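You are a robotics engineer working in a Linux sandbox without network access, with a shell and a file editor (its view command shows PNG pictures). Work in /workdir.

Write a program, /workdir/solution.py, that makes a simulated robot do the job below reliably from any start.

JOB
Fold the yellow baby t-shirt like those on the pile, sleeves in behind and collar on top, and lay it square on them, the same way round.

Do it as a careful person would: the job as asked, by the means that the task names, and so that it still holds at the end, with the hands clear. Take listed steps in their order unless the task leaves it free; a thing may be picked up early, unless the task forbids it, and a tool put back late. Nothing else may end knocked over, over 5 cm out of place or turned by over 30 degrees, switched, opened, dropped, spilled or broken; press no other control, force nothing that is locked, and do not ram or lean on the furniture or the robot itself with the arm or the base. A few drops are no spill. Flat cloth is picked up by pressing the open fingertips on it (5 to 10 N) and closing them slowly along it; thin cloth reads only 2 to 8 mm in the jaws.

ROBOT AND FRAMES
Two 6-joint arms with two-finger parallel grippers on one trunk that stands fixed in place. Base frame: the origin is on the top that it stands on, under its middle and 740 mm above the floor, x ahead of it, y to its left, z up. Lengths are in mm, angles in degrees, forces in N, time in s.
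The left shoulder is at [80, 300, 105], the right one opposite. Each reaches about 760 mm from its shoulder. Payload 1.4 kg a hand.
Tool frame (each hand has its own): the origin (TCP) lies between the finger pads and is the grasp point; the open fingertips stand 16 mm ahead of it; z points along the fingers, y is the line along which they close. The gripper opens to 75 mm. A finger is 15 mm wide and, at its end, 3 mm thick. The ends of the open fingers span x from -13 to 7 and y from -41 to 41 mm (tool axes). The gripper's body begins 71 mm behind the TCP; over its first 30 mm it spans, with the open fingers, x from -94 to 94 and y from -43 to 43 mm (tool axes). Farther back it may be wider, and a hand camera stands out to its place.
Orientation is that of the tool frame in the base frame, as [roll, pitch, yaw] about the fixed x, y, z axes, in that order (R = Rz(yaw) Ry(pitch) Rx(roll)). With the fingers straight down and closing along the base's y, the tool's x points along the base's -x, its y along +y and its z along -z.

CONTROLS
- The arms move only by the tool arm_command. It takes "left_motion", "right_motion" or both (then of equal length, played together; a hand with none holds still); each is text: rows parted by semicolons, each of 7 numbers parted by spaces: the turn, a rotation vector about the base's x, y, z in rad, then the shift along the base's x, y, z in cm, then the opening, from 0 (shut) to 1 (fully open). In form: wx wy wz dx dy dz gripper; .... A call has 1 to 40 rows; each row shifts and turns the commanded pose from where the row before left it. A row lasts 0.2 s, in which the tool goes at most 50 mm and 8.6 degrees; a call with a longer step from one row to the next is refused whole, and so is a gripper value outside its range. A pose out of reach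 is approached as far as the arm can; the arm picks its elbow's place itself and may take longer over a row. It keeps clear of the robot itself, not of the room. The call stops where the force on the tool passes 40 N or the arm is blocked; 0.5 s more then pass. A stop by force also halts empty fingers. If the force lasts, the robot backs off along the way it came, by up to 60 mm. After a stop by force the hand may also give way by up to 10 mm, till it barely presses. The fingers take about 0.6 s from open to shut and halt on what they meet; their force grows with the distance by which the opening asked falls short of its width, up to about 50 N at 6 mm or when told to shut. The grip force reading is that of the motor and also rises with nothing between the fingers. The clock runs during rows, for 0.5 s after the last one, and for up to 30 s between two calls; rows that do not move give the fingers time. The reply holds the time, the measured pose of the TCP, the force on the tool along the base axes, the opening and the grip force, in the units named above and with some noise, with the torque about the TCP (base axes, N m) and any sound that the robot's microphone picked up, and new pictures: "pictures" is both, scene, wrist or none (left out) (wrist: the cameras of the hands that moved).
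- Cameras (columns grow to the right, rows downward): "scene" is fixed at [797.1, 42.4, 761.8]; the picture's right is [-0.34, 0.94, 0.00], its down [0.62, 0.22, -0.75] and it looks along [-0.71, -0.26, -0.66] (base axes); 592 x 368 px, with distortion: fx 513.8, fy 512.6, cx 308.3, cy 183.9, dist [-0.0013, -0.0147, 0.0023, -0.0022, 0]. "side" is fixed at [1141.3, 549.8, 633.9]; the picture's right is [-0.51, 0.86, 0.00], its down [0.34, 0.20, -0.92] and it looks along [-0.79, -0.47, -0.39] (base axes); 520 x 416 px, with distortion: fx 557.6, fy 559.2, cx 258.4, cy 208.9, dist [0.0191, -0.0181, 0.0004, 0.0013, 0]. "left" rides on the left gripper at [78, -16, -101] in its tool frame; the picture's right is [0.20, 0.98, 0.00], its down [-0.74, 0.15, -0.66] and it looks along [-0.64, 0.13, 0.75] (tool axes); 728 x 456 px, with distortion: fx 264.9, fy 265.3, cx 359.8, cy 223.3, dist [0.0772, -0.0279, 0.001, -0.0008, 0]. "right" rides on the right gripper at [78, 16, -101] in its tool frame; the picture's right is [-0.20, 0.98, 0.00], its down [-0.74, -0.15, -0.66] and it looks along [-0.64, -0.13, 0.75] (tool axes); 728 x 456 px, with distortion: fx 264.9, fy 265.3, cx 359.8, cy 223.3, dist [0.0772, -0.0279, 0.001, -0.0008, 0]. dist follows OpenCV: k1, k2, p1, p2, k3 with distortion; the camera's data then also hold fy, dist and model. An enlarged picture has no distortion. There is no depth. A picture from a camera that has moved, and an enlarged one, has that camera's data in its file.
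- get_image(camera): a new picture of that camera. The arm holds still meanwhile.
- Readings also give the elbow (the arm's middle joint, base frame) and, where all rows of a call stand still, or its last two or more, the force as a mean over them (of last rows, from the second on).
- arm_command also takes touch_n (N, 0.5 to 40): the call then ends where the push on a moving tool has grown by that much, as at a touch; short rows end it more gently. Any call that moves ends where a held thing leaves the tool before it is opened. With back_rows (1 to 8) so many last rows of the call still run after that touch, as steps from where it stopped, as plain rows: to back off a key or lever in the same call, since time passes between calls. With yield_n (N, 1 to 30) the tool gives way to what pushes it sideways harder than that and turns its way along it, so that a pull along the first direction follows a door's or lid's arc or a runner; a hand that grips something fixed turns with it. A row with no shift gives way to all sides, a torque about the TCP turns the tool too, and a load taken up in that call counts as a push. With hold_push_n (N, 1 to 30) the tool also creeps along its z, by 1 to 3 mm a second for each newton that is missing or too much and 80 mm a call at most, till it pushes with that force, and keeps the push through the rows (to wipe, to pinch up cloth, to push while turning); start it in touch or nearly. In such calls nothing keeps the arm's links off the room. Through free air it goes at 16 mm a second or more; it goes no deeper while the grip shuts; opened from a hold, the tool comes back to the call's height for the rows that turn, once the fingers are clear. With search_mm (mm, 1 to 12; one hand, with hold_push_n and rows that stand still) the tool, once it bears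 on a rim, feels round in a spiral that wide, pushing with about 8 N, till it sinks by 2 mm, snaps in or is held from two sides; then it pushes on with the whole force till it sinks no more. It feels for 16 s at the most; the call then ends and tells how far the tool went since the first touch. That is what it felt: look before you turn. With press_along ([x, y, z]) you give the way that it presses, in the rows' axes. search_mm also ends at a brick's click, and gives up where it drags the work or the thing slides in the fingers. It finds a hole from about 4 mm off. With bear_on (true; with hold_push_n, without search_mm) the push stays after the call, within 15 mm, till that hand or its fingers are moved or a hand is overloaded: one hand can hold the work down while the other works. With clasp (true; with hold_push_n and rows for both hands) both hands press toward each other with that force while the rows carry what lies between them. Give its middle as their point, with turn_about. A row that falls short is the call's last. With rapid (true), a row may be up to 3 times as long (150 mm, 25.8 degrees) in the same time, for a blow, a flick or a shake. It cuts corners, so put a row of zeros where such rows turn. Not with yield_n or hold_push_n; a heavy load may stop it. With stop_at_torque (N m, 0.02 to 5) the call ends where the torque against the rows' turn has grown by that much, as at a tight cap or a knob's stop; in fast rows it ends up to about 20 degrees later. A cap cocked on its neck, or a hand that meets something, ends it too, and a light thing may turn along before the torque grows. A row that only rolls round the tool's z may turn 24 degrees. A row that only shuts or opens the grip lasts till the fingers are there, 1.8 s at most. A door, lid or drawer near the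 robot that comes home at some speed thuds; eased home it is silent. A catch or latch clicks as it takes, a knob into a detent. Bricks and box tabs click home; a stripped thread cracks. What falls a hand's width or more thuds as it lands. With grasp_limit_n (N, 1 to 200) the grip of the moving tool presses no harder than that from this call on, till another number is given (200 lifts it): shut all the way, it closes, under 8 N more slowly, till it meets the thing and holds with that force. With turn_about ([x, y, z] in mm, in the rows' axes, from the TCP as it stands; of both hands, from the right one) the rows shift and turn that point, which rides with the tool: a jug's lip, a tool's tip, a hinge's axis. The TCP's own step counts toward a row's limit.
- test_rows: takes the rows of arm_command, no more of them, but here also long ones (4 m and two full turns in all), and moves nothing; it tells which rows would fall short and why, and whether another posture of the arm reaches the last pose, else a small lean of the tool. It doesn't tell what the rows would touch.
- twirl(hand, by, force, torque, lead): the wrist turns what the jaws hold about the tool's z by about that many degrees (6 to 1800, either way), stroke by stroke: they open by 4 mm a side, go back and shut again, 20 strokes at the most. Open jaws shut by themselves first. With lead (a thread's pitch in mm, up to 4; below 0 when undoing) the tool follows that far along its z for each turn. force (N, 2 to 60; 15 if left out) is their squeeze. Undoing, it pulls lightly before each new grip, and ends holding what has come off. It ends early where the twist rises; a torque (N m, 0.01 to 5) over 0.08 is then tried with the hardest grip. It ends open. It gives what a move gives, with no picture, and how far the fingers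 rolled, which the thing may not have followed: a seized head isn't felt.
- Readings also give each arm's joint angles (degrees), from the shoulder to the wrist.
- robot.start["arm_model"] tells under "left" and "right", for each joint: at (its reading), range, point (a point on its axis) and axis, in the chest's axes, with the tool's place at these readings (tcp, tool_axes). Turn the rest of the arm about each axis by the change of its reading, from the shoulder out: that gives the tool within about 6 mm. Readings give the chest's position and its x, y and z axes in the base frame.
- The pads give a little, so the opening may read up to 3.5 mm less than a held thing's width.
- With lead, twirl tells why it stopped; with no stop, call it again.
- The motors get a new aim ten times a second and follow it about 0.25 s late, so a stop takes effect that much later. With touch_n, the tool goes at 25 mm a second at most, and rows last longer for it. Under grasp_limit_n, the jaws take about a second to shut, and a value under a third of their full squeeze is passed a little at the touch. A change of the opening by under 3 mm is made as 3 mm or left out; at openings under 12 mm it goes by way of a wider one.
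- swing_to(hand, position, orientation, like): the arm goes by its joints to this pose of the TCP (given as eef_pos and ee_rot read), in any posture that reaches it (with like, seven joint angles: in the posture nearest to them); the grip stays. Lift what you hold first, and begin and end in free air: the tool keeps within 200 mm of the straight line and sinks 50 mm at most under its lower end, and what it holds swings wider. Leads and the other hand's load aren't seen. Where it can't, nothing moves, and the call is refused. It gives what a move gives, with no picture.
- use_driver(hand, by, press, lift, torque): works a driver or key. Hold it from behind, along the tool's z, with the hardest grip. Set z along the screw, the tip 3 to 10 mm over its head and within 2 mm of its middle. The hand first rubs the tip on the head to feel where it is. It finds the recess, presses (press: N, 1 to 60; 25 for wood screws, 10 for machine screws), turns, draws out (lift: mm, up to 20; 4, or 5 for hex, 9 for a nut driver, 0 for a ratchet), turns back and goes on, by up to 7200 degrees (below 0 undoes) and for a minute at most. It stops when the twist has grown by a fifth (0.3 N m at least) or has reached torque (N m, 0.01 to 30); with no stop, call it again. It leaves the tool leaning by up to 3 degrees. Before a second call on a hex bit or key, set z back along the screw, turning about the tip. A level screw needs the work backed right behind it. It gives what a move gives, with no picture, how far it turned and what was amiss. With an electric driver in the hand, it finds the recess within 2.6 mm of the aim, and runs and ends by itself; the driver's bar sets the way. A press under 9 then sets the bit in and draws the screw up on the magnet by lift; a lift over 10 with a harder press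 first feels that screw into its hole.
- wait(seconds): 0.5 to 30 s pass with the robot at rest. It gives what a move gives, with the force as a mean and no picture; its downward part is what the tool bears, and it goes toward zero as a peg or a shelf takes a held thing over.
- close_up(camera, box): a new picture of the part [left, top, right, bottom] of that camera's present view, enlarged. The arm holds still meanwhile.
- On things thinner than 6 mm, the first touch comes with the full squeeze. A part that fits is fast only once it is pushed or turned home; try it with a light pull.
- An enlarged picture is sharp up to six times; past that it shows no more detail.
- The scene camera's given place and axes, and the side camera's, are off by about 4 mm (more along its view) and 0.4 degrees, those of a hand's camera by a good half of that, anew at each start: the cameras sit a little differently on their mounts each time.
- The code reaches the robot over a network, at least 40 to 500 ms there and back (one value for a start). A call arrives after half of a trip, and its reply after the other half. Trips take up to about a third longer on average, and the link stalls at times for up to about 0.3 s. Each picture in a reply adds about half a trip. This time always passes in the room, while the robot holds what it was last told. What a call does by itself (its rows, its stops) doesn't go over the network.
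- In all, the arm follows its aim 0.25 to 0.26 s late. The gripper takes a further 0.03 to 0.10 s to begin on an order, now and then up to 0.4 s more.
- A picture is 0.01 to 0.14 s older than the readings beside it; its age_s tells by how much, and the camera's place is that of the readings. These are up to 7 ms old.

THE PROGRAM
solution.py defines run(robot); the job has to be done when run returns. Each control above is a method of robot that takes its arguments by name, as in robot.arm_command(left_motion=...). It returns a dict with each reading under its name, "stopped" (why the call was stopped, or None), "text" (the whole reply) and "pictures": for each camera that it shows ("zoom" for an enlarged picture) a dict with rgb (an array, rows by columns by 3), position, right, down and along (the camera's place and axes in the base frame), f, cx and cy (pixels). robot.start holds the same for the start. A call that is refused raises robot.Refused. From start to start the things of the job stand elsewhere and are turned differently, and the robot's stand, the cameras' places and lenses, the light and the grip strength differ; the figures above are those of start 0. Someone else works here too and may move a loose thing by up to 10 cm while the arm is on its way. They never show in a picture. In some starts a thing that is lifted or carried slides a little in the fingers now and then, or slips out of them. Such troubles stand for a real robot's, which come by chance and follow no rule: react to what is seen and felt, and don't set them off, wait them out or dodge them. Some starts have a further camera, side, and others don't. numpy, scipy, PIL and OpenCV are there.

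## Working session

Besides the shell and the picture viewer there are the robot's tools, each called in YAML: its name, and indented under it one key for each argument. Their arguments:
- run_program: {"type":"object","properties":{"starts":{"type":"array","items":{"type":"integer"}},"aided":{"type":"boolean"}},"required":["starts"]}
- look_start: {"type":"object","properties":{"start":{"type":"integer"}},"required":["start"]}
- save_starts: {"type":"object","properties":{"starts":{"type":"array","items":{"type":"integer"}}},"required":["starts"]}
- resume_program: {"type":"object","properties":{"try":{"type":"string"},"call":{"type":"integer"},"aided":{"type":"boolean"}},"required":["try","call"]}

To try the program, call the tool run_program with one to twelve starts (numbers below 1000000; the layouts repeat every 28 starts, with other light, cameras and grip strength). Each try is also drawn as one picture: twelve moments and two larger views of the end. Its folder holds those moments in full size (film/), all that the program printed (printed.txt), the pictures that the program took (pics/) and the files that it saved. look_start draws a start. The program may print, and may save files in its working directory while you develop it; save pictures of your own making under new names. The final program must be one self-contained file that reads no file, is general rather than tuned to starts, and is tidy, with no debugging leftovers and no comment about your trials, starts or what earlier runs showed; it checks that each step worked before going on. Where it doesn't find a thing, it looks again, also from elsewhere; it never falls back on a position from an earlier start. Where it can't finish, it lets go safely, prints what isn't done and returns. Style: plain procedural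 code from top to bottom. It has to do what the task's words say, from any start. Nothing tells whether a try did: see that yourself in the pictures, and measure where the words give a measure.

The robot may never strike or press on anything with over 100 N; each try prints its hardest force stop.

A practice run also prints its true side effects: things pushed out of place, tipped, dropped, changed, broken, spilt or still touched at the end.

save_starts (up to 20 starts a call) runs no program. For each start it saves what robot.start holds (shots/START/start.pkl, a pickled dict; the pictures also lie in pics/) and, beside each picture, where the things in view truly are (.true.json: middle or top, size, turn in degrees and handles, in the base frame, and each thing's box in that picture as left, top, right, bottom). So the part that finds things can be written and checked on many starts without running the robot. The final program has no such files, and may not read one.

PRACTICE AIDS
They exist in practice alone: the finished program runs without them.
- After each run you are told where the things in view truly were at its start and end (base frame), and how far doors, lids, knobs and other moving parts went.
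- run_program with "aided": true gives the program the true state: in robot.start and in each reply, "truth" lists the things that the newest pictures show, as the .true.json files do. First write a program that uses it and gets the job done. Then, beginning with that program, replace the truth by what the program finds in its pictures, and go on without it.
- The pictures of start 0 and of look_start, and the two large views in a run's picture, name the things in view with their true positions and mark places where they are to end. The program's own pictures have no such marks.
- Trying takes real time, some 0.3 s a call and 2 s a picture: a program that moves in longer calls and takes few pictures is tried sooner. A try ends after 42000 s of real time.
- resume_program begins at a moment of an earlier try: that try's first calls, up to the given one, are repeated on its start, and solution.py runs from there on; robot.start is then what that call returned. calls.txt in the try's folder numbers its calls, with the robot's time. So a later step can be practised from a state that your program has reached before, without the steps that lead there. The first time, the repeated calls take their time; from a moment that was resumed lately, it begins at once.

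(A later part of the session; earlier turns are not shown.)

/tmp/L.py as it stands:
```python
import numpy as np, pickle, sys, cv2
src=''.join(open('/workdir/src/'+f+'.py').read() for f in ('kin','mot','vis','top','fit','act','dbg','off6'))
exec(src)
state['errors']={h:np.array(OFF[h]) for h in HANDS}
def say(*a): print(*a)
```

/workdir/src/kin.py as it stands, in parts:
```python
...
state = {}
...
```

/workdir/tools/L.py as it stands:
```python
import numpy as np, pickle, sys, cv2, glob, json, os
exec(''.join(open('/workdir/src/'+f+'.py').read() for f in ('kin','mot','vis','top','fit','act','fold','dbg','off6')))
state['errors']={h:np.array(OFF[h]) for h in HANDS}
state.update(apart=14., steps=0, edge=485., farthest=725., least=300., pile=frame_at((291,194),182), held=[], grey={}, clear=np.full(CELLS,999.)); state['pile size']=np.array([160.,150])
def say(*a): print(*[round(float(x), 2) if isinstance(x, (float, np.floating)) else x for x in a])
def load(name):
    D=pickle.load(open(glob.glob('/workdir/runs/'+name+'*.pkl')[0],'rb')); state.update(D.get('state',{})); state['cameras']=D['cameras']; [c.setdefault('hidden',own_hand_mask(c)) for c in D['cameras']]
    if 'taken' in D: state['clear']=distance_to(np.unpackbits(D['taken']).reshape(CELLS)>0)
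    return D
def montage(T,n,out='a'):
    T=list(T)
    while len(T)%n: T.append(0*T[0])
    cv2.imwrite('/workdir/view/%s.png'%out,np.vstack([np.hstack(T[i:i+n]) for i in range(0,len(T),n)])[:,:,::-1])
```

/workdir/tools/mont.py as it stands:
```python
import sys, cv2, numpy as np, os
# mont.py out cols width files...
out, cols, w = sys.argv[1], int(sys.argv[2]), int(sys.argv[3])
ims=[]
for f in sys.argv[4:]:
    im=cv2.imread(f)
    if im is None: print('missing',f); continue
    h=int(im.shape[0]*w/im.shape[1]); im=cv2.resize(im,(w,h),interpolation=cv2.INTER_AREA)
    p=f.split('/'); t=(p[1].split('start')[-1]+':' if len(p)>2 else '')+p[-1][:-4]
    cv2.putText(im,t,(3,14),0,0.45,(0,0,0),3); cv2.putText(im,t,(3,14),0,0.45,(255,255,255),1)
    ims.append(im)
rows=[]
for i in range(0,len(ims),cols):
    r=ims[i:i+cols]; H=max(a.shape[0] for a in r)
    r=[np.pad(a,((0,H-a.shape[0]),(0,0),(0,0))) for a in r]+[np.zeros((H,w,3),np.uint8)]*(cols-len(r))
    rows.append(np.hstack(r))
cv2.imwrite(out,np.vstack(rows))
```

```bash
cd /workdir; cat tools/fs.sh; cat tools/rv.py; cat tools/ac.py; ls runs | tail -14; tools/fs.sh '069*' | cut -c1-190 | head -150
```

```text
#!/bin/bash
# folding story
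cd /workdir; for a in "$@"; do for d in runs/$a; do echo "== ${d#*start}"; grep -v '^  t' $d/log.txt | grep 'flat?\|held \[\|edges\|SLIDE\|SIDE\|PACKET\|MOVED\|SPREAD\|HEM\|held False\|MISSED' | awk '/SPREAD/{printf "S";last="";next} /^HEM/{printf (/up/?"U":"H");last="";next} /flat\?/{last=$0; sub(/.*sleeves/," sl",last); next} {if(last){printf "%s;",last; last=""}; printf "%s;",$0}' | sed 's/\.\([] ,]\)/\1/g; s/  */ /g; s/\[ /[/g; s/ \[[01], [01], [01], [01]\]//g; s/MISSED /M/g; s/ edges / e/g; s/ held / h/g; s/SLIDE \[[^]]*\] \[[^]]*\]/SLIDE/g'"; s/[(]'\(.\)[a-z]*', '\(.\)[a-z]*'[)]/\1\2/g; s/SIDE 1.0 .rb, ls./LEFT/g; s/SIDE -1.0 .lb, rs./RIGHT/g"; echo; done; done
# rv.py RUNGLOB : strip, packet and result of every stacking, enlarged
exec(open('/workdir/tools/L.py').read())
T=[]; k=float(os.environ.get('K',1.25))
def tile(f,z,cam,H,W=115):
    D=load(f[14:-4]); m=shirt_mask(D['cameras'],z); P=points_of(m); mid=(P.min(0)+P.max(0))/2
    if floor_at(mid): z+=45; m=shirt_mask(D['cameras'],z); mid=state['pile'][0]
    c=min(D['cameras'],key=lambda c:length(c['position'][:2]-mid)+(m&~top_view(c,z)[1]).sum()/10)
    im=np.clip(top_view(c,z)[0]*140,0,255).astype(np.uint8)
    pb=box(state['pile'],(-84,94),(-81,81)); im[pb&~grown(pb,-1)&(np.indices(CELLS).sum(0)%8<3)]=(0,0,255)
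    for j in ((D.get('plan') or {}).get('jobs') or {}).values(): q=cell(j['spot']); cv2.circle(im,(int(q[1]),int(q[0])),2,(255,0,0),-1)
    q=cell(mid); im=np.pad(im,((H,H),(W,W),(0,0)))[q[0]:q[0]+2*H,q[1]:q[1]+2*W][::-1,::-1]
    im=cv2.resize(im,None,fx=k,fy=k,interpolation=cv2.INTER_CUBIC); cv2.putText(im,f.split('start')[1][:-4],(3,14),0,0.5,(255,255,255),1); return im
for d in sorted(sum((glob.glob('/workdir/runs/'+a) for a in sys.argv[1:]),[])):
    F=sorted(glob.glob(d+'/top*.pkl'))
    for i,f in enumerate(F):
        if f.endswith('_end.pkl') and i>1 and F[i-2].endswith('fold.pkl'): T.append(np.vstack([tile(F[i-2],10,0,180),tile(F[i-1],20,0,112),tile(f,20,0,112)]))
n=int(os.environ.get('N',6))
for j in range(0,len(T),n): montage(T[j:j+n],n,'abcdef'[j//n])
print(len(T))
# ac.py RUNGLOB.. : every result on the pile with its measures
exec(open('/workdir/tools/L.py').read())
T=[]; k=float(os.environ.get('K',1.35)); H=112
keep=zoom=lambda *a:None
for f in sorted(sum((glob.glob('/workdir/runs/'+a+'/top*end.pkl') for a in sys.argv[1:]),[])):
    if os.environ.get('LAST') and f!=sorted(glob.glob(os.path.dirname(f)+'/top*.pkl'))[-1]: continue
    D=load(f[14:-4]); m=shirt_mask(D['cameras'],58.); mid=points_of(m).mean(0)
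    if not floor_at(mid): continue
    packet,size,fill=packet_in(m,heading(state['pile'][1][0])); out=[]
    say=lambda *a: out.extend(a)
    u=untidiness(D['cameras'],m,packet,fill)
    c=min(D['cameras'],key=lambda c:length(c['position'][:2]-mid)+(m&~top_view(c,65)[1]).sum()/10)
    im=np.clip(top_view(c,65)[0]*140,0,255).astype(np.uint8); dots=np.indices(CELLS).sum(0)%8<3
    pb=box(state['pile'],(-84,94),(-81,81)); im[pb&~grown(pb,-1)&dots]=(0,0,255); im[m&~grown(m,-1)&dots]=(255,0,255)
    q=cell(state['pile'][0]); im=np.pad(im,((H,H),(H,H),(0,0)))[q[0]:q[0]+2*H,q[1]:q[1]+2*H][::-1,::-1]
    im=cv2.resize(im,None,fx=k,fy=k,interpolation=cv2.INTER_CUBIC); im=np.pad(im,((30,0),(0,0),(0,0)))
    fm=lambda a:' '.join('%d'%v for v in a)
    cv2.putText(im,'%s %.2f  %s'%(f.split('start')[1][:-8].replace('top',''),u,fm(out[1])),(3,12),0,0.45,(255,255,255),1); cv2.putText(im,fm(out[3]),(3,27),0,0.45,(255,255,0),1); T.append(im)
n=int(os.environ.get('N',6))
for j in range(0,len(T),4*n): montage(T[j:j+4*n],n,'abcdef'[j//(4*n)])
print(len(T))
068_start96
068_start98
069_start112
069_start113
069_start114
069_start115
069_start117
069_start118
069_start119
069_start120
069_start125
069_start130
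069_start131
069_start137
== 112
SSH sl [158 162]; e[308 25] -89.9 neck;H sl [167 192]; e[146 -148] 4.6 neck;LEFT; h[70 74 76 40]; e[144 -154] 7.2 [75 76 76 77 76 75 76] [122 123 124 128 154 184 153];SLIDE; e[209 55] -72.5 
== 113
SSSSU sl [177 171]; e[166 -96] 1.2 neck;SLIDE; e[167 -101] -4.5 [120 126 131 136 185 183 131] [120 119 115 114 110 132 152];LEFT; h[75 79 80 7]; e[161 -104] -3.5 [71 72 70 67 71 79 87] [120 
== 114
SSH sl [160 157]; e[310 19] -89.6 neck;H sl [158 163]; e[144 -71] 2.6 neck;LEFT; h[74 73 72 77]; e[149 -64] 0.1 [69 69 69 69 68 70 74] [127 127 128 128 133 158 151];SLIDE; e[152 -38] 4.1 [70
== 115
SMright;Mright;Mright;SSMright;Mright;Mright;SSMright;Mright;Mright;SSSSUH sl [200 167]; e[180 -114] -0.7 neck;SLIDE; e[169 -146] 2.6 [126 128 128 129 171 203 151] [126 125 125 124 150 161 1
== 117
SSH sl [155 173]; e[308 28] -86.6 neck;H sl [156 176]; e[140 -90] 4.4 neck;LEFT; h[68 86 85 52]; e[137 -93] 5.0 [75 76 76 75 71 70 71] [126 126 126 127 147 170 178];SLIDE; e[138 -40] 3.7 [77
== 118
SSSSH sl [172 154]; e[309 25] -89.0 neck;H sl [174 164]; e[168 -123] 6.2 neck;LEFT; h[69 84 88 85]; h[67 81 86 82]; e[164 -126] 6.9 [70 72 73 74 74 73 75] [121 121 122 122 162 163 154];SLIDE
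== 119
SSSSH sl [158 166]; e[309 19] -87.1 neck;H sl [172 170]; e[178 -123] 5.5 neck;LEFT; h[67 104 113 99]; h[62 84 89 75]; e[171 -130] 7.8 [73 72 71 67 64 64 64] [126 126 127 128 173 171 159];SLI
== 120
SSHH sl [154 200]; e[142 -123] 3.9 neck;LEFT; h[66 71 76 45]; e[137 -125] 5.1 [71 70 70 68 65 64 64] [127 128 128 130 175 202 169];SLIDE; e[142 -27] -2.8 [77 76 75 73 69 69 68] [125 128 129 
== 125
SSH sl [175 159]; e[303 20] -89.6 neck;H sl [162 169]; e[177 -116] 3.3 neck;LEFT; h[64 70 73 48]; e[174 -118] 4.5 [75 73 73 71 66 66 65] [126 127 128 128 170 172 163];SLIDE; e[181 -43] 4.5 [
== 130
SSMright;Mright;Mright;SSH sl [166 160]; e[302 24] -89.2 neck;H sl [167 182]; e[145 -147] 5.4 neck;LEFT; h[68 68 71 40]; e[141 -147] 6.5 [73 74 74 74 71 69 70] [122 125 128 128 173 172 152];
== 131
SSSSHHH sl [165 197]; e[170 -88] -0.7 neck;LEFT; h[70 93 96 90]; h[63 81 84 79]; e[162 -95] 1.9 [74 72 69 70 68 67 65] [125 125 125 123 169 199 156];SLIDE; e[173 -16] -5.0 [75 74 74 73 71 71
== 137
SSHH sl [152 170]; e[138 -88] 5.0 neck;SLIDE; e[123 -70] -2.1 [118 119 123 126 145 148 140] [125 126 126 127 159 173 167];LEFT; h[65 85 82 48]; e[120 -71] -1.9 [76 75 76 74 71 69 69] [126 12
```

```bash
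cd /workdir; tools/fs.sh '069*' | cut -c1-1100; python3 tools/ac.py '069*'
```

```text
== 112
SSH sl [158 162]; e[308 25] -89.9 neck;H sl [167 192]; e[146 -148] 4.6 neck;LEFT; h[70 74 76 40]; e[144 -154] 7.2 [75 76 76 77 76 75 76] [122 123 124 128 154 184 153];SLIDE; e[209 55] -72.5 [26 76 123 187 207 173 156] [75 105 136 143 89 34 37];SLIDE; e[434 87] -120.7 [19 66 96 53 -3 -17 -31] [90 100 131 169 198 221 174];SIDE -1.0 [rs]; h[105 96 94 91]; h[86 78 75 80]; e[393 116] -89.9 [33 46 61 71 -51 -99 -151] [63 106 127 130 150 183 170];SLIDE; e[146 51] -41.1 [13 16 65 95 -14 -83 -137] [81 104 130 132 142 169 151];SLIDE; e[139 7] -15.1 [34 23 43 78 -10 -40 -77] [82 118 128 133 141 145 113];RIGHT; h[84 89 89 89]; h[77 83 46 46]; e[133 38] -18.8 [30 29 39 72 66 -36 -63] [69 90 101 107 104 104 103];SIDE -1.0 [rb]; e[138 66] -23.7 [22 37 38 73 84 -37 -68] [71 85 87 104 104 107 113];SUSSUSSSS
== 113
SSSSU sl [177 171]; e[166 -96] 1.2 neck;SLIDE; e[167 -101] -4.5 [120 126 131 136 185 183 131] [120 119 115 114 110 132 152];LEFT; h[75 79 80 7]; e[161 -104] -3.5 [71 72 70 67 71 79 87] [120 119 115 113 110 131 150];SLIDE; e[169 -18] -4.2 [72 74 72 69 74 84 96] [120 119 114 114 111 134 153];RIGHT; h[72 74 87 90]; h[73 74 85 87]; e[166 -23] -3.3 [72 74 72 69 72 83 94] [75 75 73 74 75 80 91];PACKET [330 -30] -7.13 [164 180] 163.7 0.87;PACKET [369 193] -177.69 [175 181] 167.04 0.86;PACKET [361 197] -167.57 [187 177] 179.33 0.87;SMOVED;SSSSSH sl [159 153]; e[305 20] -88.3 neck;H sl [160 150]; e[169 -71] 1.5 neck;SLIDE; e[166 -91] 4.7 [127 126 127 130 135 153 163] [122 121 121 121 145 143 131];LEFT; h[71 70 73 43];
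== 114
SSH sl [160 157]; e[310 19] -89.6 neck;H sl [158 163]; e[144 -71] 2.6 neck;LEFT; h[74 73 72 77]; e[149 -64] 0.1 [69 69 69 69 68 70 74] [127 127 128 128 133 158 151];SLIDE; e[152 -38] 4.1 [70 70 70 70 70 73 74] [127 127 128 128 166 186 154];RIGHT; h[82 93 88 89]; h[77 80 79 79]; e[148 -51] 7.4 [70 69 70 70 70 69 67] [75 65 60 72 79 87 95];PACKET [302 -28] 0.88 [165 159] 165.26 0.95;PACKET [345 211] -177.25 [175 183] 167.42 0.91;PACKET [346 229] -169.1 [188 186] 179.91 0.89;SSUSU sl [188 196]; e[130 -60] -3.0 neck;SLIDE; e[138 -78] -1.2 [130 132 133 135 176 197 142] [125 124 119 112 151 181 141];LEFT; h[67 77 64 14]; e[129 -77] -1.7 [72 73 73 74 71 69 66] [125 124 119 112 109 172 164];SLIDE; e[144 -16] -6.2 [75 77 77 79 79 77 74] [126 125 119 112 108 167 169];RIGHT; h[82 86 86 87]; h[77 81 81 81]; e[139 -26] -5.6 [74 77 77 80 79 76 72] [79 75 74 74 74 80 80];PACKET [309 -44] -7.02 [159 162] 159.07 0.93;
== 115
SMright;Mright;Mright;SSMright;Mright;Mright;SSMright;Mright;Mright;SSSSUH sl [200 167]; e[180 -114] -0.7 neck;SLIDE; e[169 -146] 2.6 [126 128 128 129 171 203 151] [126 125 125 124 150 161 145];LEFT; h[64 65 75 85]; e[162 -151] 4.8 [78 77 74 70 68 65 66] [125 125 124 124 150 165 148];SLIDE; e[172 -21] -4.4 [81 80 77 72 69 69 78] [126 125 124 124 155 166 147];RIGHT; h[79 86 88 84]; h[69 84 80 79]; e[166 -32] -1.0 [81 80 77 72 68 64 70] [71 71 70 70 68 69 80];PACKET [326 -39] 0.11 [163 153] 163.16 0.92;PACKET [396 181] 178.76 [153 176] 158.16 0.88;PACKET [399 184] -178.36 [171 166] 162.89 0.9;SSSS
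== 117
SSH sl [155 173]; e[308 28] -86.6 neck;H sl [156 176]; e[140 -90] 4.4 neck;LEFT; h[68 86 85 52]; e[137 -93] 5.0 [75 76 76 75 71 70 71] [126 126 126 127 147 170 178];SLIDE; e[138 -40] 3.7 [77 78 78 77 74 72 72] [125 125 126 127 154 181 180];RIGHT; h[74 79 86 93]; h[72 76 81 85]; e[138 -46] 3.4 [77 78 78 77 73 69 66] [73 59 65 68 70 74 81];PACKET [299 -32] 0.28 [162 153] 161.94 0.95;
== 118
SSSSH sl [172 154]; e[309 25] -89.0 neck;H sl [174 164]; e[168 -123] 6.2 neck;LEFT; h[69 84 88 85]; h[67 81 86 82]; e[164 -126] 6.9 [70 72 73 74 74 73 75] [121 121 122 122 162 163 154];SLIDE; e[170 -22] -5.0 [75 77 78 79 77 80 82] [120 122 122 122 167 172 158];RIGHT; h[68 83 75 32]; e[165 -33] -3.4 [75 77 77 78 77 78 78] [68 65 67 68 69 74 79];PACKET [318 -37] -5.05 [172 156] 171.93 0.94;PACKET [354 176] -172.72 [174 151] 166.93 0.89;
== 119
SSSSH sl [158 166]; e[309 19] -87.1 neck;H sl [172 170]; e[178 -123] 5.5 neck;LEFT; h[67 104 113 99]; h[62 84 89 75]; e[171 -130] 7.8 [73 72 71 67 64 64 64] [126 126 127 128 173 171 159];SLIDE; e[172 -20] -4.3 [77 76 74 70 66 68 67] [125 126 127 129 171 193 161];RIGHT; h[84 88 86 24]; h[79 80 79 78]; e[167 -32] -2.0 [77 76 74 70 66 65 62] [75 66 67 76 80 84 83];PACKET [332 -45] -3.41 [163 153] 163.33 0.95;PACKET [391 -69] 167.18 [173 161] 165.47 0.93;
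== 120
SSHH sl [154 200]; e[142 -123] 3.9 neck;LEFT; h[66 71 76 45]; e[137 -125] 5.1 [71 70 70 68 65 64 64] [127 128 128 130 175 202 169];SLIDE; e[142 -27] -2.8 [77 76 75 73 69 69 68] [125 128 129 129 173 199 161];RIGHT; h[89 90 89 91]; h[81 82 83 18]; e[135 -42] 0.8 [77 76 75 73 69 64 59] [66 62 69 76 80 85 87];PACKET [288 -40] -5.29 [172 169] 171.53 0.92;PACKET [363 173] 177.84 [180 178] 171.51 0.92;PACKET [357 167] 179.75 [181 182] 172.99 0.93;SSSSS sl [204 205]; e[426 -132] -176.6 neck;H sl [152 162]; e[313 25] -89.0 neck;H sl [169 199]; e[142 -113] 4.5 neck;LEFT; h[64 66 89 86]; e[136 -121] 7.2 [76 75 75 74 73 86 79] [127 128 129 130 180 210 174];SLIDE; e[140 -29] -3.0 [82 83 82 79 83 95 80] [126 128 129 131 179 207 170];RIGHT; h[91 92 93 92]; h[85 86 86 86];
== 125
SSH sl [175 159]; e[303 20] -89.6 neck;H sl [162 169]; e[177 -116] 3.3 neck;LEFT; h[64 70 73 48]; e[174 -118] 4.5 [75 73 73 71 66 66 65] [126 127 128 128 170 172 163];SLIDE; e[181 -43] 4.5 [76 74 75 73 68 68 67] [125 127 128 128 172 201 162];RIGHT; h[80 81 83 77]; h[77 77 78 73]; e[179 -56] 6.6 [76 74 75 73 67 64 61] [68 63 69 81 87 89 89];PACKET [335 -49] 5.9 [168 159] 168.25 0.91;
== 130
SSMright;Mright;Mright;SSH sl [166 160]; e[302 24] -89.2 neck;H sl [167 182]; e[145 -147] 5.4 neck;LEFT; h[68 68 71 40]; e[141 -147] 6.5 [73 74 74 74 71 69 70] [122 125 128 128 173 172 152];SLIDE; e[144 -22] -4.0 [77 78 77 77 73 71 71] [122 126 127 129 174 204 156];RIGHT; h[90 90 89 87]; h[84 84 81 -0]; e[140 -33] -3.3 [77 78 77 76 74 69 67] [69 63 68 76 77 76 75];PACKET [302 -38] -7.64 [166 164] 165.82 0.91;
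== 131
SSSSHHH sl [165 197]; e[170 -88] -0.7 neck;LEFT; h[70 93 96 90]; h[63 81 84 79]; e[162 -95] 1.9 [74 72 69 70 68 67 65] [125 125 125 123 169 199 156];SLIDE; e[173 -16] -5.0 [75 74 74 73 71 71 71] [124 125 125 124 167 196 152];RIGHT; h[88 88 86 85]; h[79 80 78 80]; e[168 -25] -2.9 [75 74 74 73 71 67 62] [77 72 66 73 80 88 91];PACKET [328 -38] -5.53 [160 154] 160.43 0.97;PACKET [390 -74] 167.17 [174 190] 166.46 0.84;SSSSMOVED;SH sl [174 176]; e[312 23] -91.1 neck;H sl [163 171]; e[175 -88] 2.8 neck;LEFT; h[66 98 95 51]; h[64 87 84 39]; e[169 -93] 4.0 [72 71 71 72 70 68 70] [125 127 127 128 131 166 158];SLIDE; e[172 -19] -4.3 [74 74 74 74 72 72 73] [124 126 127 129 166 182 170];RIGHT; h[76 79 84 35];
== 137
SSHH sl [152 170]; e[138 -88] 5.0 neck;SLIDE; e[123 -70] -2.1 [118 119 123 126 145 148 140] [125 126 126 127 159 173 167];LEFT; h[65 85 82 48]; e[120 -71] -1.9 [76 75 76 74 71 69 69] [126 125 126 126 129 173 172];SLIDE; e[127 -43] 3.0 [80 77 78 75 72 72 70] [126 126 126 127 167 194 169];RIGHT; h[80 76 76 24]; e[122 -56] 5.8 [79 77 78 76 71 68 64] [65 61 63 77 82 87 88];PACKET [289 -57] 8.71 [165 158] 165.35 0.92;PACKET [326 201] -179.29 [160 179] 160.35 0.94;PACKET [323 202] -175.89 [173 193] 165.11 0.93;SSUSSSH sl [144 159]; e[294 22] -88.1 neck;HSS
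16
```

View /workdir/view/a.png

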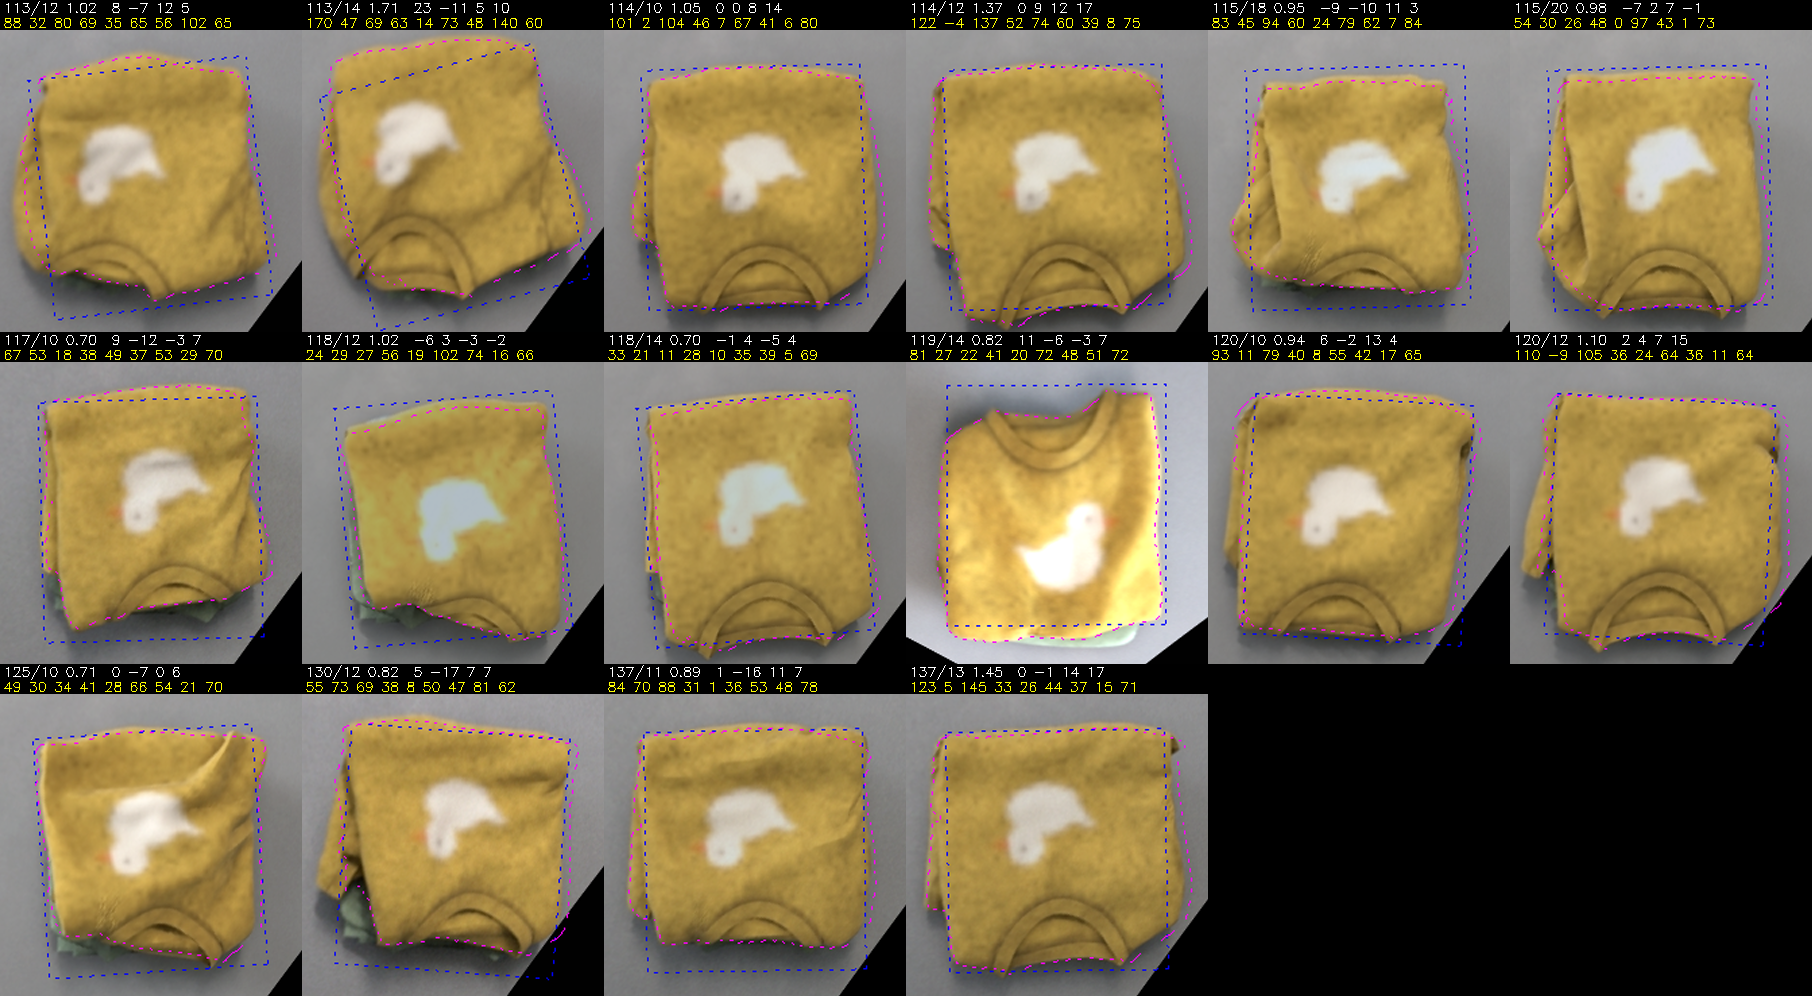

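```bash
cd /workdir; cat tools/tc.py; python3 tools/tc.py '069*' 2>&1 | cut -c1-220 | head -60; ls runs/069_start117; cat runs/069_start117/printed.txt | tail
```

```text
# truth against mask for packets: in the packet's own frame (y to the left of the room)
exec(open('/workdir/tools/L.py').read())
import re, multiprocessing as mp
say=lambda *a:None
def job(f):
    D=load(f[14:-4]); t=state['truth']; fl=floor_at(np.array(t['centre'][:2])); m=shirt_mask(D['cameras'],fl+18.)
    way=heading(np.subtract(t['neck'],t['centre']))
    if f.endswith('stack.pkl') and (fl or abs(way)>60): return
    p,size,fill=packet_in(m,way); s=np.sign(p[1][1][1]); q=lambda a:into(p,np.array(a)[...,:2])*[1,s]
    C=q(t['corners']); d=[round(float(distance_to(~m)[cell(c[:2])]-distance_to(m)[cell(c[:2])])) for c in t['corners']]
    H=q(t['own_corners'][:2]); H=H[H[:,1].argsort()[::-1]]
    return re.sub(r' +',' ',('%s %s size%s w%s true%s in%s neck%s hem%s%s mid%+d z%d'%(f.split('start')[1][:-4].replace('top',''),'PILE' if fl else 'tab',size,np.array([np.ptp(extent(m,p,1,u)) for u in (25,75,125)]),np.ptp(C,axis=0),d,q(t['neck']),*H,H[:,1].mean()-q(t['neck'])[1],t['top_z']-fl)).replace('.',''))
for o in mp.Pool(2).map(job,sorted(sum((glob.glob('/workdir/runs/%s/top*_%s.pkl'%(a,k)) for a in sys.argv[1:] for k in ('stack','end')),[]))):
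    if o: print(o)
113/11_stack tab size[164 180] w[156 165 177] true[157 173] in[-3, -1, -10, -14] neck[163 39] hem[163 46][143 -26] mid-28 z49
113/12_end PILE size[175 181] w[155 169 178] true[147 175] in[4, -10, -2, -2] neck[155 29] hem[131 53][124 -50] mid-27 z47
113/14_end PILE size[187 177] w[153 161 176] true[168 175] in[2, -16, -2, -3] neck[179 49] hem[127 73][126 -29] mid-27 z39
114/09_stack tab size[165 159] w[155 158 160] true[161 160] in[-12, -3, -1, -6] neck[169 7] hem[158 31][170 -51] mid-16 z42
114/10_end PILE size[175 183] w[160 177 180] true[163 169] in[-1, -4, -5, -1] neck[180 4] hem[130 66][139 -46] mid+5 z40
114/12_end PILE size[188 186] w[161 182 181] true[174 176] in[-4, -3, -2, -4] neck[184 13] hem[128 84][150 -58] mid+0 z38
114/23_stack tab size[159 162] w[164 156 149] true[166 159] in[-4, -2, 1, -10] neck[161 30] hem[167 43][156 -31] mid-24 z40
115/17_stack tab size[163 153] w[140 139 155] true[177 139] in[-5, 1, -13, -4] neck[169 -4] hem[168 40][158 -29] mid+9 z40
115/18_end PILE size[153 176] w[147 157 178] true[154 157] in[-6, -2, -3, -2] neck[146 -2] hem[118 58][131 -65] mid-1 z48
115/20_end PILE size[171 166] w[145 146 166] true[170 142] in[-2, -6, -1, -4] neck[171 -2] hem[128 64][138 -40] mid+13 z37
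117/09_stack tab size[162 153] w[155 150 151] true[158 156] in[-2, -1, -6, -10] neck[163 -1] hem[152 36][162 -36] mid+1 z38
117/10_end PILE size[166 162] w[147 153 164] true[167 152] in[-1, -7, -3, -3] neck[161 -0] hem[136 69][144 -44] mid+12 z43
118/11_stack tab size[172 156] w[149 154 156] true[165 160] in[-6, 1, -7, -14] neck[174 1] hem[152 36][155 -37] mid-1 z43
118/12_end PILE size[174 151] w[149 149 150] true[167 145] in[-3, -1, -2, -3] neck[151 -6] hem[119 32][131 -55] mid-6 z48
118/14_end PILE size[179 159] w[145 150 157] true[173 162] in[-9, -8, -2, -3] neck[179 2] hem[126 41][135 -52] mid-7 z31
119/11_stack tab size[163 153] w[149 152 153] true[168 156] in[-6, -10, -4, -2] neck[163 8] hem[157 34][165 -51] mid-16 z40
119/12_end tab size[173 161] w[158 160 157] true[167 155] in[-4, -2, -6, -4] neck[167 5] hem[135 54][124 -48] mid-1 z41
119/14_end PILE size[178 164] w[159 160 161] true[173 156] in[-3, -1, -3, -1] neck[166 -8] hem[155 65][158 -39] mid+21 z35
120/09_stack tab size[172 169] w[169 165 149] true[168 165] in[-2, -2, -8, -8] neck[173 3] hem[153 36][151 -36] mid-2 z42
120/10_end PILE size[180 178] w[182 168 161] true[172 171] in[-7, -4, -2, 2] neck[185 10] hem[133 91][138 -42] mid+14 z39
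120/12_end PILE size[181 182] w[179 176 186] true[175 169] in[2, -9, -4, -4] neck[177 4] hem[132 103][151 -70] mid+12 z35
125/09_stack tab size[168 159] w[160 153 142] true[172 163] in[-15, -2, -2, -7] neck[171 2] hem[152 31][160 -38] mid-5 z37
125/10_end PILE size[166 165] w[166 161 157] true[145 165] in[-2, -1, -3, 2] neck[166 -1] hem[136 51][137 -22] mid+16 z44
130/11_stack tab size[166 164] w[164 161 142] true[150 165] in[-4, -1, -5, -1] neck[168 -6] hem[162 40][166 -27] mid+12 z42
130/12_end PILE size[164 174] w[173 169 165] true[151 181] in[-21, -1, -5, 3] neck[159 -10] hem[127 94][137 -69] mid+22 z45
131/12_stack tab size[160 154] w[154 152 152] true[157 161] in[-6, -4, -4, -2] neck[161 7] hem[166 32][163 -55] mid-18 z39
131/13_end tab size[174 190] w[159 177 194] true[171 178] in[-3, -2, -7, -6] neck[168 -4] hem[143 86][103 -49] mid+22 z35
137/10_stack tab size[165 158] w[159 152 149] true[173 156] in[-9, -1, -2, -6] neck[166 15] hem[151 29][160 -30] mid-15 z42
137/11_end PILE size[160 179] w[170 176 181] true[152 171] in[-2, -5, -1, -4] neck[158 -1] hem[140 90][138 -44] mid+23 z41
137/13_end PILE size[173 193] w[184 187 194] true[173 177] in[-1, -5, -2, -1] neck[174 5] hem[130 103][139 -82] mid+5 z36
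calls.txt
film
film.png
held05_0168.pkl
held07_0212.pkl
held07_0214.pkl
log.txt
pics
printed.txt
solution.py
top01_spread.pkl
top01_spread.png
top02_spread.pkl
top02_spread.png
top03_lay_by_hem.pkl
top03_lay_by_hem.png
top04_lay_by_hem.pkl
top04_lay_by_hem.png
top05_fold_side.pkl
top05_fold_side.png
top06_slide.pkl
top06_slide.png
top07_fold_side.pkl
top07_fold_side.png
top08_fold.pkl
top08_fold.png
top09_stack.pkl
top09_stack.png
top10_end.pkl
top10_end.png
The t-shirt lies folded on the pile.
```

```bash
cd /workdir; cat tools/L.py; python3 - <<'E'
import pickle,glob
exec(open('/workdir/tools/L.py').read())
D=load('069_start117/top10_end')
print(state['truth'])
E
python3 -c "
import json;d=json.load(open('/workdir/shots/0/pics/000_scene.true.json'));print(json.dumps(d)[:3000])"
```

```text
import numpy as np, pickle, sys, cv2, glob, json, os
exec(''.join(open('/workdir/src/'+f+'.py').read() for f in ('kin','mot','vis','top','fit','act','fold','dbg','off6')))
state['errors']={h:np.array(OFF[h]) for h in HANDS}
state.update(apart=14., steps=0, edge=485., farthest=725., least=300., pile=frame_at((291,194),182), held=[], grey={}, clear=np.full(CELLS,999.)); state['pile size']=np.array([160.,150])
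def say(*a): print(*[round(float(x), 2) if isinstance(x, (float, np.floating)) else x for x in a])
def load(name):
    D=pickle.load(open(glob.glob('/workdir/runs/'+name+'*.pkl')[0],'rb')); state.update(D.get('state',{})); state['cameras']=D['cameras']; [c.setdefault('hidden',own_hand_mask(c)) for c in D['cameras']]
    if 'taken' in D: state['clear']=distance_to(np.unpackbits(D['taken']).reshape(CELLS)>0)
    return D
def montage(T,n,out='a'):
    T=list(T)
    while len(T)%n: T.append(0*T[0])
    cv2.imwrite('/workdir/view/%s.png'%out,np.vstack([np.hstack(T[i:i+n]) for i in range(0,len(T),n)])[:,:,::-1])
{'name': 'baby t-shirt', 'centre': [256.0, 199.0, 56.0], 'corners': [[315.0, 278.0, 59.0], [150.0, 255.0, 55.0], [192.0, 108.0, 40.0], [328.0, 129.0, 74.0]], 'top_z': 83.0, 'own_corners': [[197.0, 144.0, 47.0], [190.0, 257.0, 50.0], [210.0, 255.0, 57.0], [246.0, 203.0, 45.0]], 'lies_open': 0.29, 'neck': [174.0, 185.0, 44.0]}
{"time_s": 0.0, "things": [{"name": "baby t-shirt", "centre": [244.0, -260.0, 28.0], "corners": [[237.0, -159.0, 2.0], [136.0, -314.0, 2.0], [283.0, -335.0, 29.0], [295.0, -165.0, 24.0]], "top_z": 88.0, "own_corners": [[265.0, -237.0, 1.0], [231.0, -218.0, 1.0], [189.0, -289.0, 1.0], [299.0, -176.0, 24.0]], "lies_open": 0.25, "neck": [310.0, -307.0, 8.0], "box": [209, 223, 308, 301]}, {"name": "folded baby t-shirt", "centre": [265.0, 149.0, 30.0], "size": [163.0, 178.0, 20.0], "yaw": 90.0, "tilt": 0, "foot_top_z": [20.0, 40.0], "box": [432, 290, 533, 378]}, {"name": "folded baby t-shirt", "centre": [269.0, 146.0, 10.0], "size": [163.0, 178.0, 20.0], "yaw": 87.0, "tilt": 0, "foot_top_z": [-2.0, 22.0], "box": [425, 304, 448, 378]}]}
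```

```bash
cd /workdir; grep -n "inner\b.*=\|\"sleeve\": (cuff" old/src068/fold.py old/src067/fold.py | cut -c1-200; tools/fs.sh '068*' | grep -o 'RIGHT;[^P]*PACKET[^;]*;' | cut -c1-220
```

```text
old/src068/fold.py:234:        inner, end = 50.0 - 6.0 * side, 130.0 - far / 2 - pull
old/src068/fold.py:237:                  "sleeve": (cuff, far, 0.03, [(far - 12, 22, 0), (far - 24, 34, 0), ((far - 24 + end) / 2, 32 + 0.15 * (far - end), 0),
old/src067/fold.py:234:        inner, end = 54.0 - 3.0 * side, 202.0 - pull - far
old/src067/fold.py:237:                  "sleeve": (cuff, far, 0.09, [(far - 12, 22, 0), (far - 24, 34, 0), ((far - 24 + end) / 2, 32 + 0.15 * (far - end), 0),
RIGHT; h[87 90 89 90]; h[73 78 79 80]; e[169 -57] 6.5 [73 72 71 66 63 62 56] [72 72 72 73 73 78 87];PACKET [334 -46] 4.17 [160 148] 160.11 0.95;
RIGHT; h[69 75 76 86]; e[169 -21] -3.6 [77 77 75 72 68 68 64] [77 74 70 73 74 80 82];PACKET [345 -35] -6.34 [164 149] 164.32 0.97;
RIGHT; h[90 93 92 92]; h[81 82 82 80]; e[170 -40] 3.2 [67 66 66 65 64 65 65] [80 82 84 85 82 81 83];PACKET [337 -41] 2.81 [158 151] 158.43 0.96;
RIGHT; h[68 70 74 82]; e[168 -20] -4.8 [69 69 69 67 69 72 72] [76 71 70 70 71 73 71];PACKET [334 -40] -1.63 [165 150] 164.58 0.94;
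RIGHT; h[72 87 94 84]; h[70 85 91 81]; e[158 -43] 6.2 [75 75 75 71 68 63 59] [74 74 76 74 74 76 79];PACKET [326 -33] 6.44 [172 143] 171.78 0.9;
RIGHT; h[71 73 80 39]; e[137 -20] -1.0 [70 68 67 64 64 78 90] [75 73 70 73 78 82 90];PACKET [297 -24] -0.54 [163 172] 163.47 0.87;
RIGHT; h[80 85 91 92]; h[76 79 85 87]; e[165 -36] -1.9 [78 81 80 79 76 77 84] [73 74 76 76 75 79 83];PACKET [335 -44] 0.24 [160 167] 160.32 0.93;
RIGHT; h[78 85 91 97]; h[73 78 84 91]; e[122 -38] 3.1 [73 72 71 70 67 65 63] [73 71 72 73 74 76 86];PACKET [297 -35] 2.0 [150 150] 150.17 0.92;
RIGHT; h[69 83 104 109]; h[63 63 88 90]; e[160 -40] 7.6 [73 74 73 72 69 65 66] [76 74 74 73 70 70 70];PACKET [329 -21] 9.46 [161 150] 161.2 0.96;
RIGHT; h[55 74 77 77]; e[124 -45] 5.4 [77 80 82 83 81 77 73] [71 68 64 57 56 79 89];PACKET [292 -26] 1.86 [154 161] 153.71 0.86;
RIGHT; h[82 86 89 89]; h[76 80 82 83]; e[174 -33] 2.6 [70 70 70 64 59 60 68] [81 83 84 84 83 88 92];PACKET [342 -39] 0.9 [158 170] 158.08 0.95;
```

```bash
cd /workdir; grep -n -A14 'SLIDE' runs/069_start112/log.txt | head -40 | cut -c1-230; python3 tools/mont.py view/a.png 4 450 runs/069_start112/top0[5-8]*.png
```

```text
102:SLIDE [144. -20.] [ 55.  56. 235.  56.]
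103-KEPT top06_slide t 192.0 area 70945 cost 2 [[[153, -278, 7], [142, -120, 16], [370, -60, 22], [395, -314, 2]], [475, -120, -4], 42]
104-  t198.5 real1086 n21 l [372 -72  80] lag[-2  2 -2] F[-5  5 -3] w0.0/36 | r [189 -96  80] lag[ 2  4 -3] F[0 0 2] w0.0/38  
105-  gone [-3  0] 190 190
106-  t199.7 real1091 n2 r [188 -99  28] lag[ 3  6 -2] F[-1  1  1] w0.0/38 | l [367 -65  30] lag[ 3 -5 -3] F[-2  1  0] w0.0/36  
107-  t200.6 real1101 n1 r [189 -98   4] lag[ 2  5 -1] F[0 1 1] w0.0/38 | l [366 -65   6] lag[ 4 -4 -4] F[ 0 -1  2] w0.0/35  
108-  t204.0 real1159 n14 r [199  32   0] lag[ 0  3 -5] F[-1 -4  6] w0.0/38 | l [379  12  -2] lag[ 0 23 -5] F[ 1 -6  6] w0.0/36 PUSH 
109-  t205.2 real1175 n3 r [200  42  80] lag[-2 -6 -3] F[ 0  1 -2] w0.0/38 | l [381  32  78] lag[-2  4  0] F[ 1  0 -1] w0.0/36  
110-  t211.9 real1185 n30 l [297 302 375] lag[-1 -2 -3] F[0 0 0] w0.0/36 | r [ 223 -571  329] lag[-4 -1 -3] F[ 0  1 -2] w0.0/38  
111-  t216.2 real1191 n17 l [338  14 436] lag[ 4 -2  0] F[-3  1 -4] w0.0/36 | r [ 372 -165  383] lag[2 1 1] F[-1  0 -1] w0.0/38  
112-  pile [274. 155.] 179.1 [162. 152.]
113-  edges [209.  55.] -72.5 [ 26.  76. 123. 187. 207. 173. 156.] [ 75. 105. 136. 143.  89.  34.  37.]
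114:SLIDE [144. -20.] [ 55.  50. 235. 137.]
115-KEPT top07_slide t 216.2 area 72824 cost 5 [[[90, -118, 7], [154, 26, 16], [383, -23, 17], [307, -281, 8]], [451, -126, 2], 39]
116-  t222.7 real1204 n21 l [272  16  78] lag[ 1  1 -3] F[0 0 2] w0.0/35 | r [ 410 -126   78] lag[ 0 -2 -3] F[0 0 1] w0.0/38  
117-  gone [3 0] 119 119
118-  t223.9 real1206 n2 l [271  21  24] lag[ 2 -4  0] F[-1  0  1] w0.0/35 | r [ 405 -129   27] lag[ 5  1 -3] F[ 0 -1  1] w0.0/38  
119-  t224.7 real1210 n1 l [271  20   0] lag[ 2 -3  0] F[-1  1  3] w0.0/36 | r [ 404 -130    3] lag[ 6  1 -3] F[0 0 2] w0.0/39  
120-  t229.9 real1289 n22 l [211  24   0] lag[-11   6  -5] F[ 3 -3  4] w0.0/35 | r [381 116  -6] lag[-2  1 -5] F[-2 -6  5] w0.0/38 PUSH 
121-  t231.4 real1309 n4 l [204  24  75] lag[-5  6  1] F[0 0 0] w0.0/35 | r [381 121  73] lag[-2 -4  3] F[ 0 -1  0] w0.0/38  
122-  t236.8 real1328 n24 l [298 302 371] lag[-3 -1  2] F[ 0 -1 -2] w0.0/36 | r [ 220 -571  322] lag[ 0 -1  4] F[ 1 -1  2] w0.0/38  
123-  t241.1 real1335 n17 l [342  11 434] lag[0 1 2] F[-2  0 -4] w0.0/35 | r [ 373 -167  383] lag[1 3 1] F[ 0 -1  0] w0.0/38  
124-  edges [434.  87.] -120.7 [ 19.  66.  96.  53.  -3. -17. -31.] [ 90. 100. 131. 169. 198. 221. 174.]
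125-SIDE -1.0 [('right', 'sleeve')]
126-KEPT top08_fold_side t 241.1 area 56037 cost 4 [[[227, -170, 9], [138, -47, 14], [316, 78, 30], [470, -48, 9]], [395, 140, 26], 47]
127-  t247.9 real1347 n15 l [313 389 283] lag[ 2  5 -2] F[1 1 3] w40.0/0 | r [113 -14  78] lag[ 1  0 -2] F[0 0 2] w40.0/0  
128-  gone [-3  0] 145 145
--
142:SLIDE [144. -20.] [ 25.  15.  25. -49.]
143-KEPT top09_slide t 265.6 area 38633 cost 50 [[[232, -170, 8], [326, -112, 2], [319, 74, 26], [471, -48, 8]], [397, 141, 19], 45]
144-  t275.3 real1507 n40 l [411 127  99] lag[ 3 -4 -4] F[-3  1 -2] w0.0/38 | r [342  91 122] lag[ 2  0 -2] F[-2 -4 -2] w0.0/38  
145-  t276.5 real1509 n3 l [407  94  84] lag[ 1 -3 -4] F[0 0 2] w0.0/38 | r [342  91 122] lag[ 2  0 -2] F[-1 -4 -1] w0.0/38  
146-  gone [0 3] 411 411
147-  t277.8 real1512 n2 l [406  91  31] lag[ 2  1 -2] F[-4  2 -1] w0.0/38 | r [347  88  74] lag[-3  4 -7] F[ 0 -1  1] w0.0/38  
148-  t278.6 real1516 n1 l [406  91   7] lag[ 2  1 -2] F[-2  2  0] w0.0/38 | r [345  87  49] lag[ 0  5 -5] F[0 0 1] w0.0/38  
149-  t283.8 real1613 n23 l [210 -35  11] lag[-38  28  -5] F[20 -6  6] w0.0/38 | r [156 -29   0] lag[ 12 -37  -5] F[-14   6   8] w0.0/38 PUSH 
150-  t285.3 real1639 n4 l [171 -13  67] lag[-2  8 12] F[ 0  0 -1] w0.0/38 | r [170 -61  64] lag[-1 -7 14] F[ 0  1 -2] w0.0/38  
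151-  t290.1 real1650 n21 l [295 300 361] lag[ 0  1 12] F[ 0  0 -3] w0.0/38 | r [ 222 -573  309] lag[-3  1 17] F[-2  1 -2] w0.0/38  
152-  t294.4 real1657 n17 l [342  13 429] lag[ 0 -1  8] F[-2  0 -4] w0.0/38 | r [ 375 -166  374] lag[ 0  2 10] F[ 0 -2  0] w0.0/38  
153-  pile [257. 165.] 174.61 [163. 152.]
```

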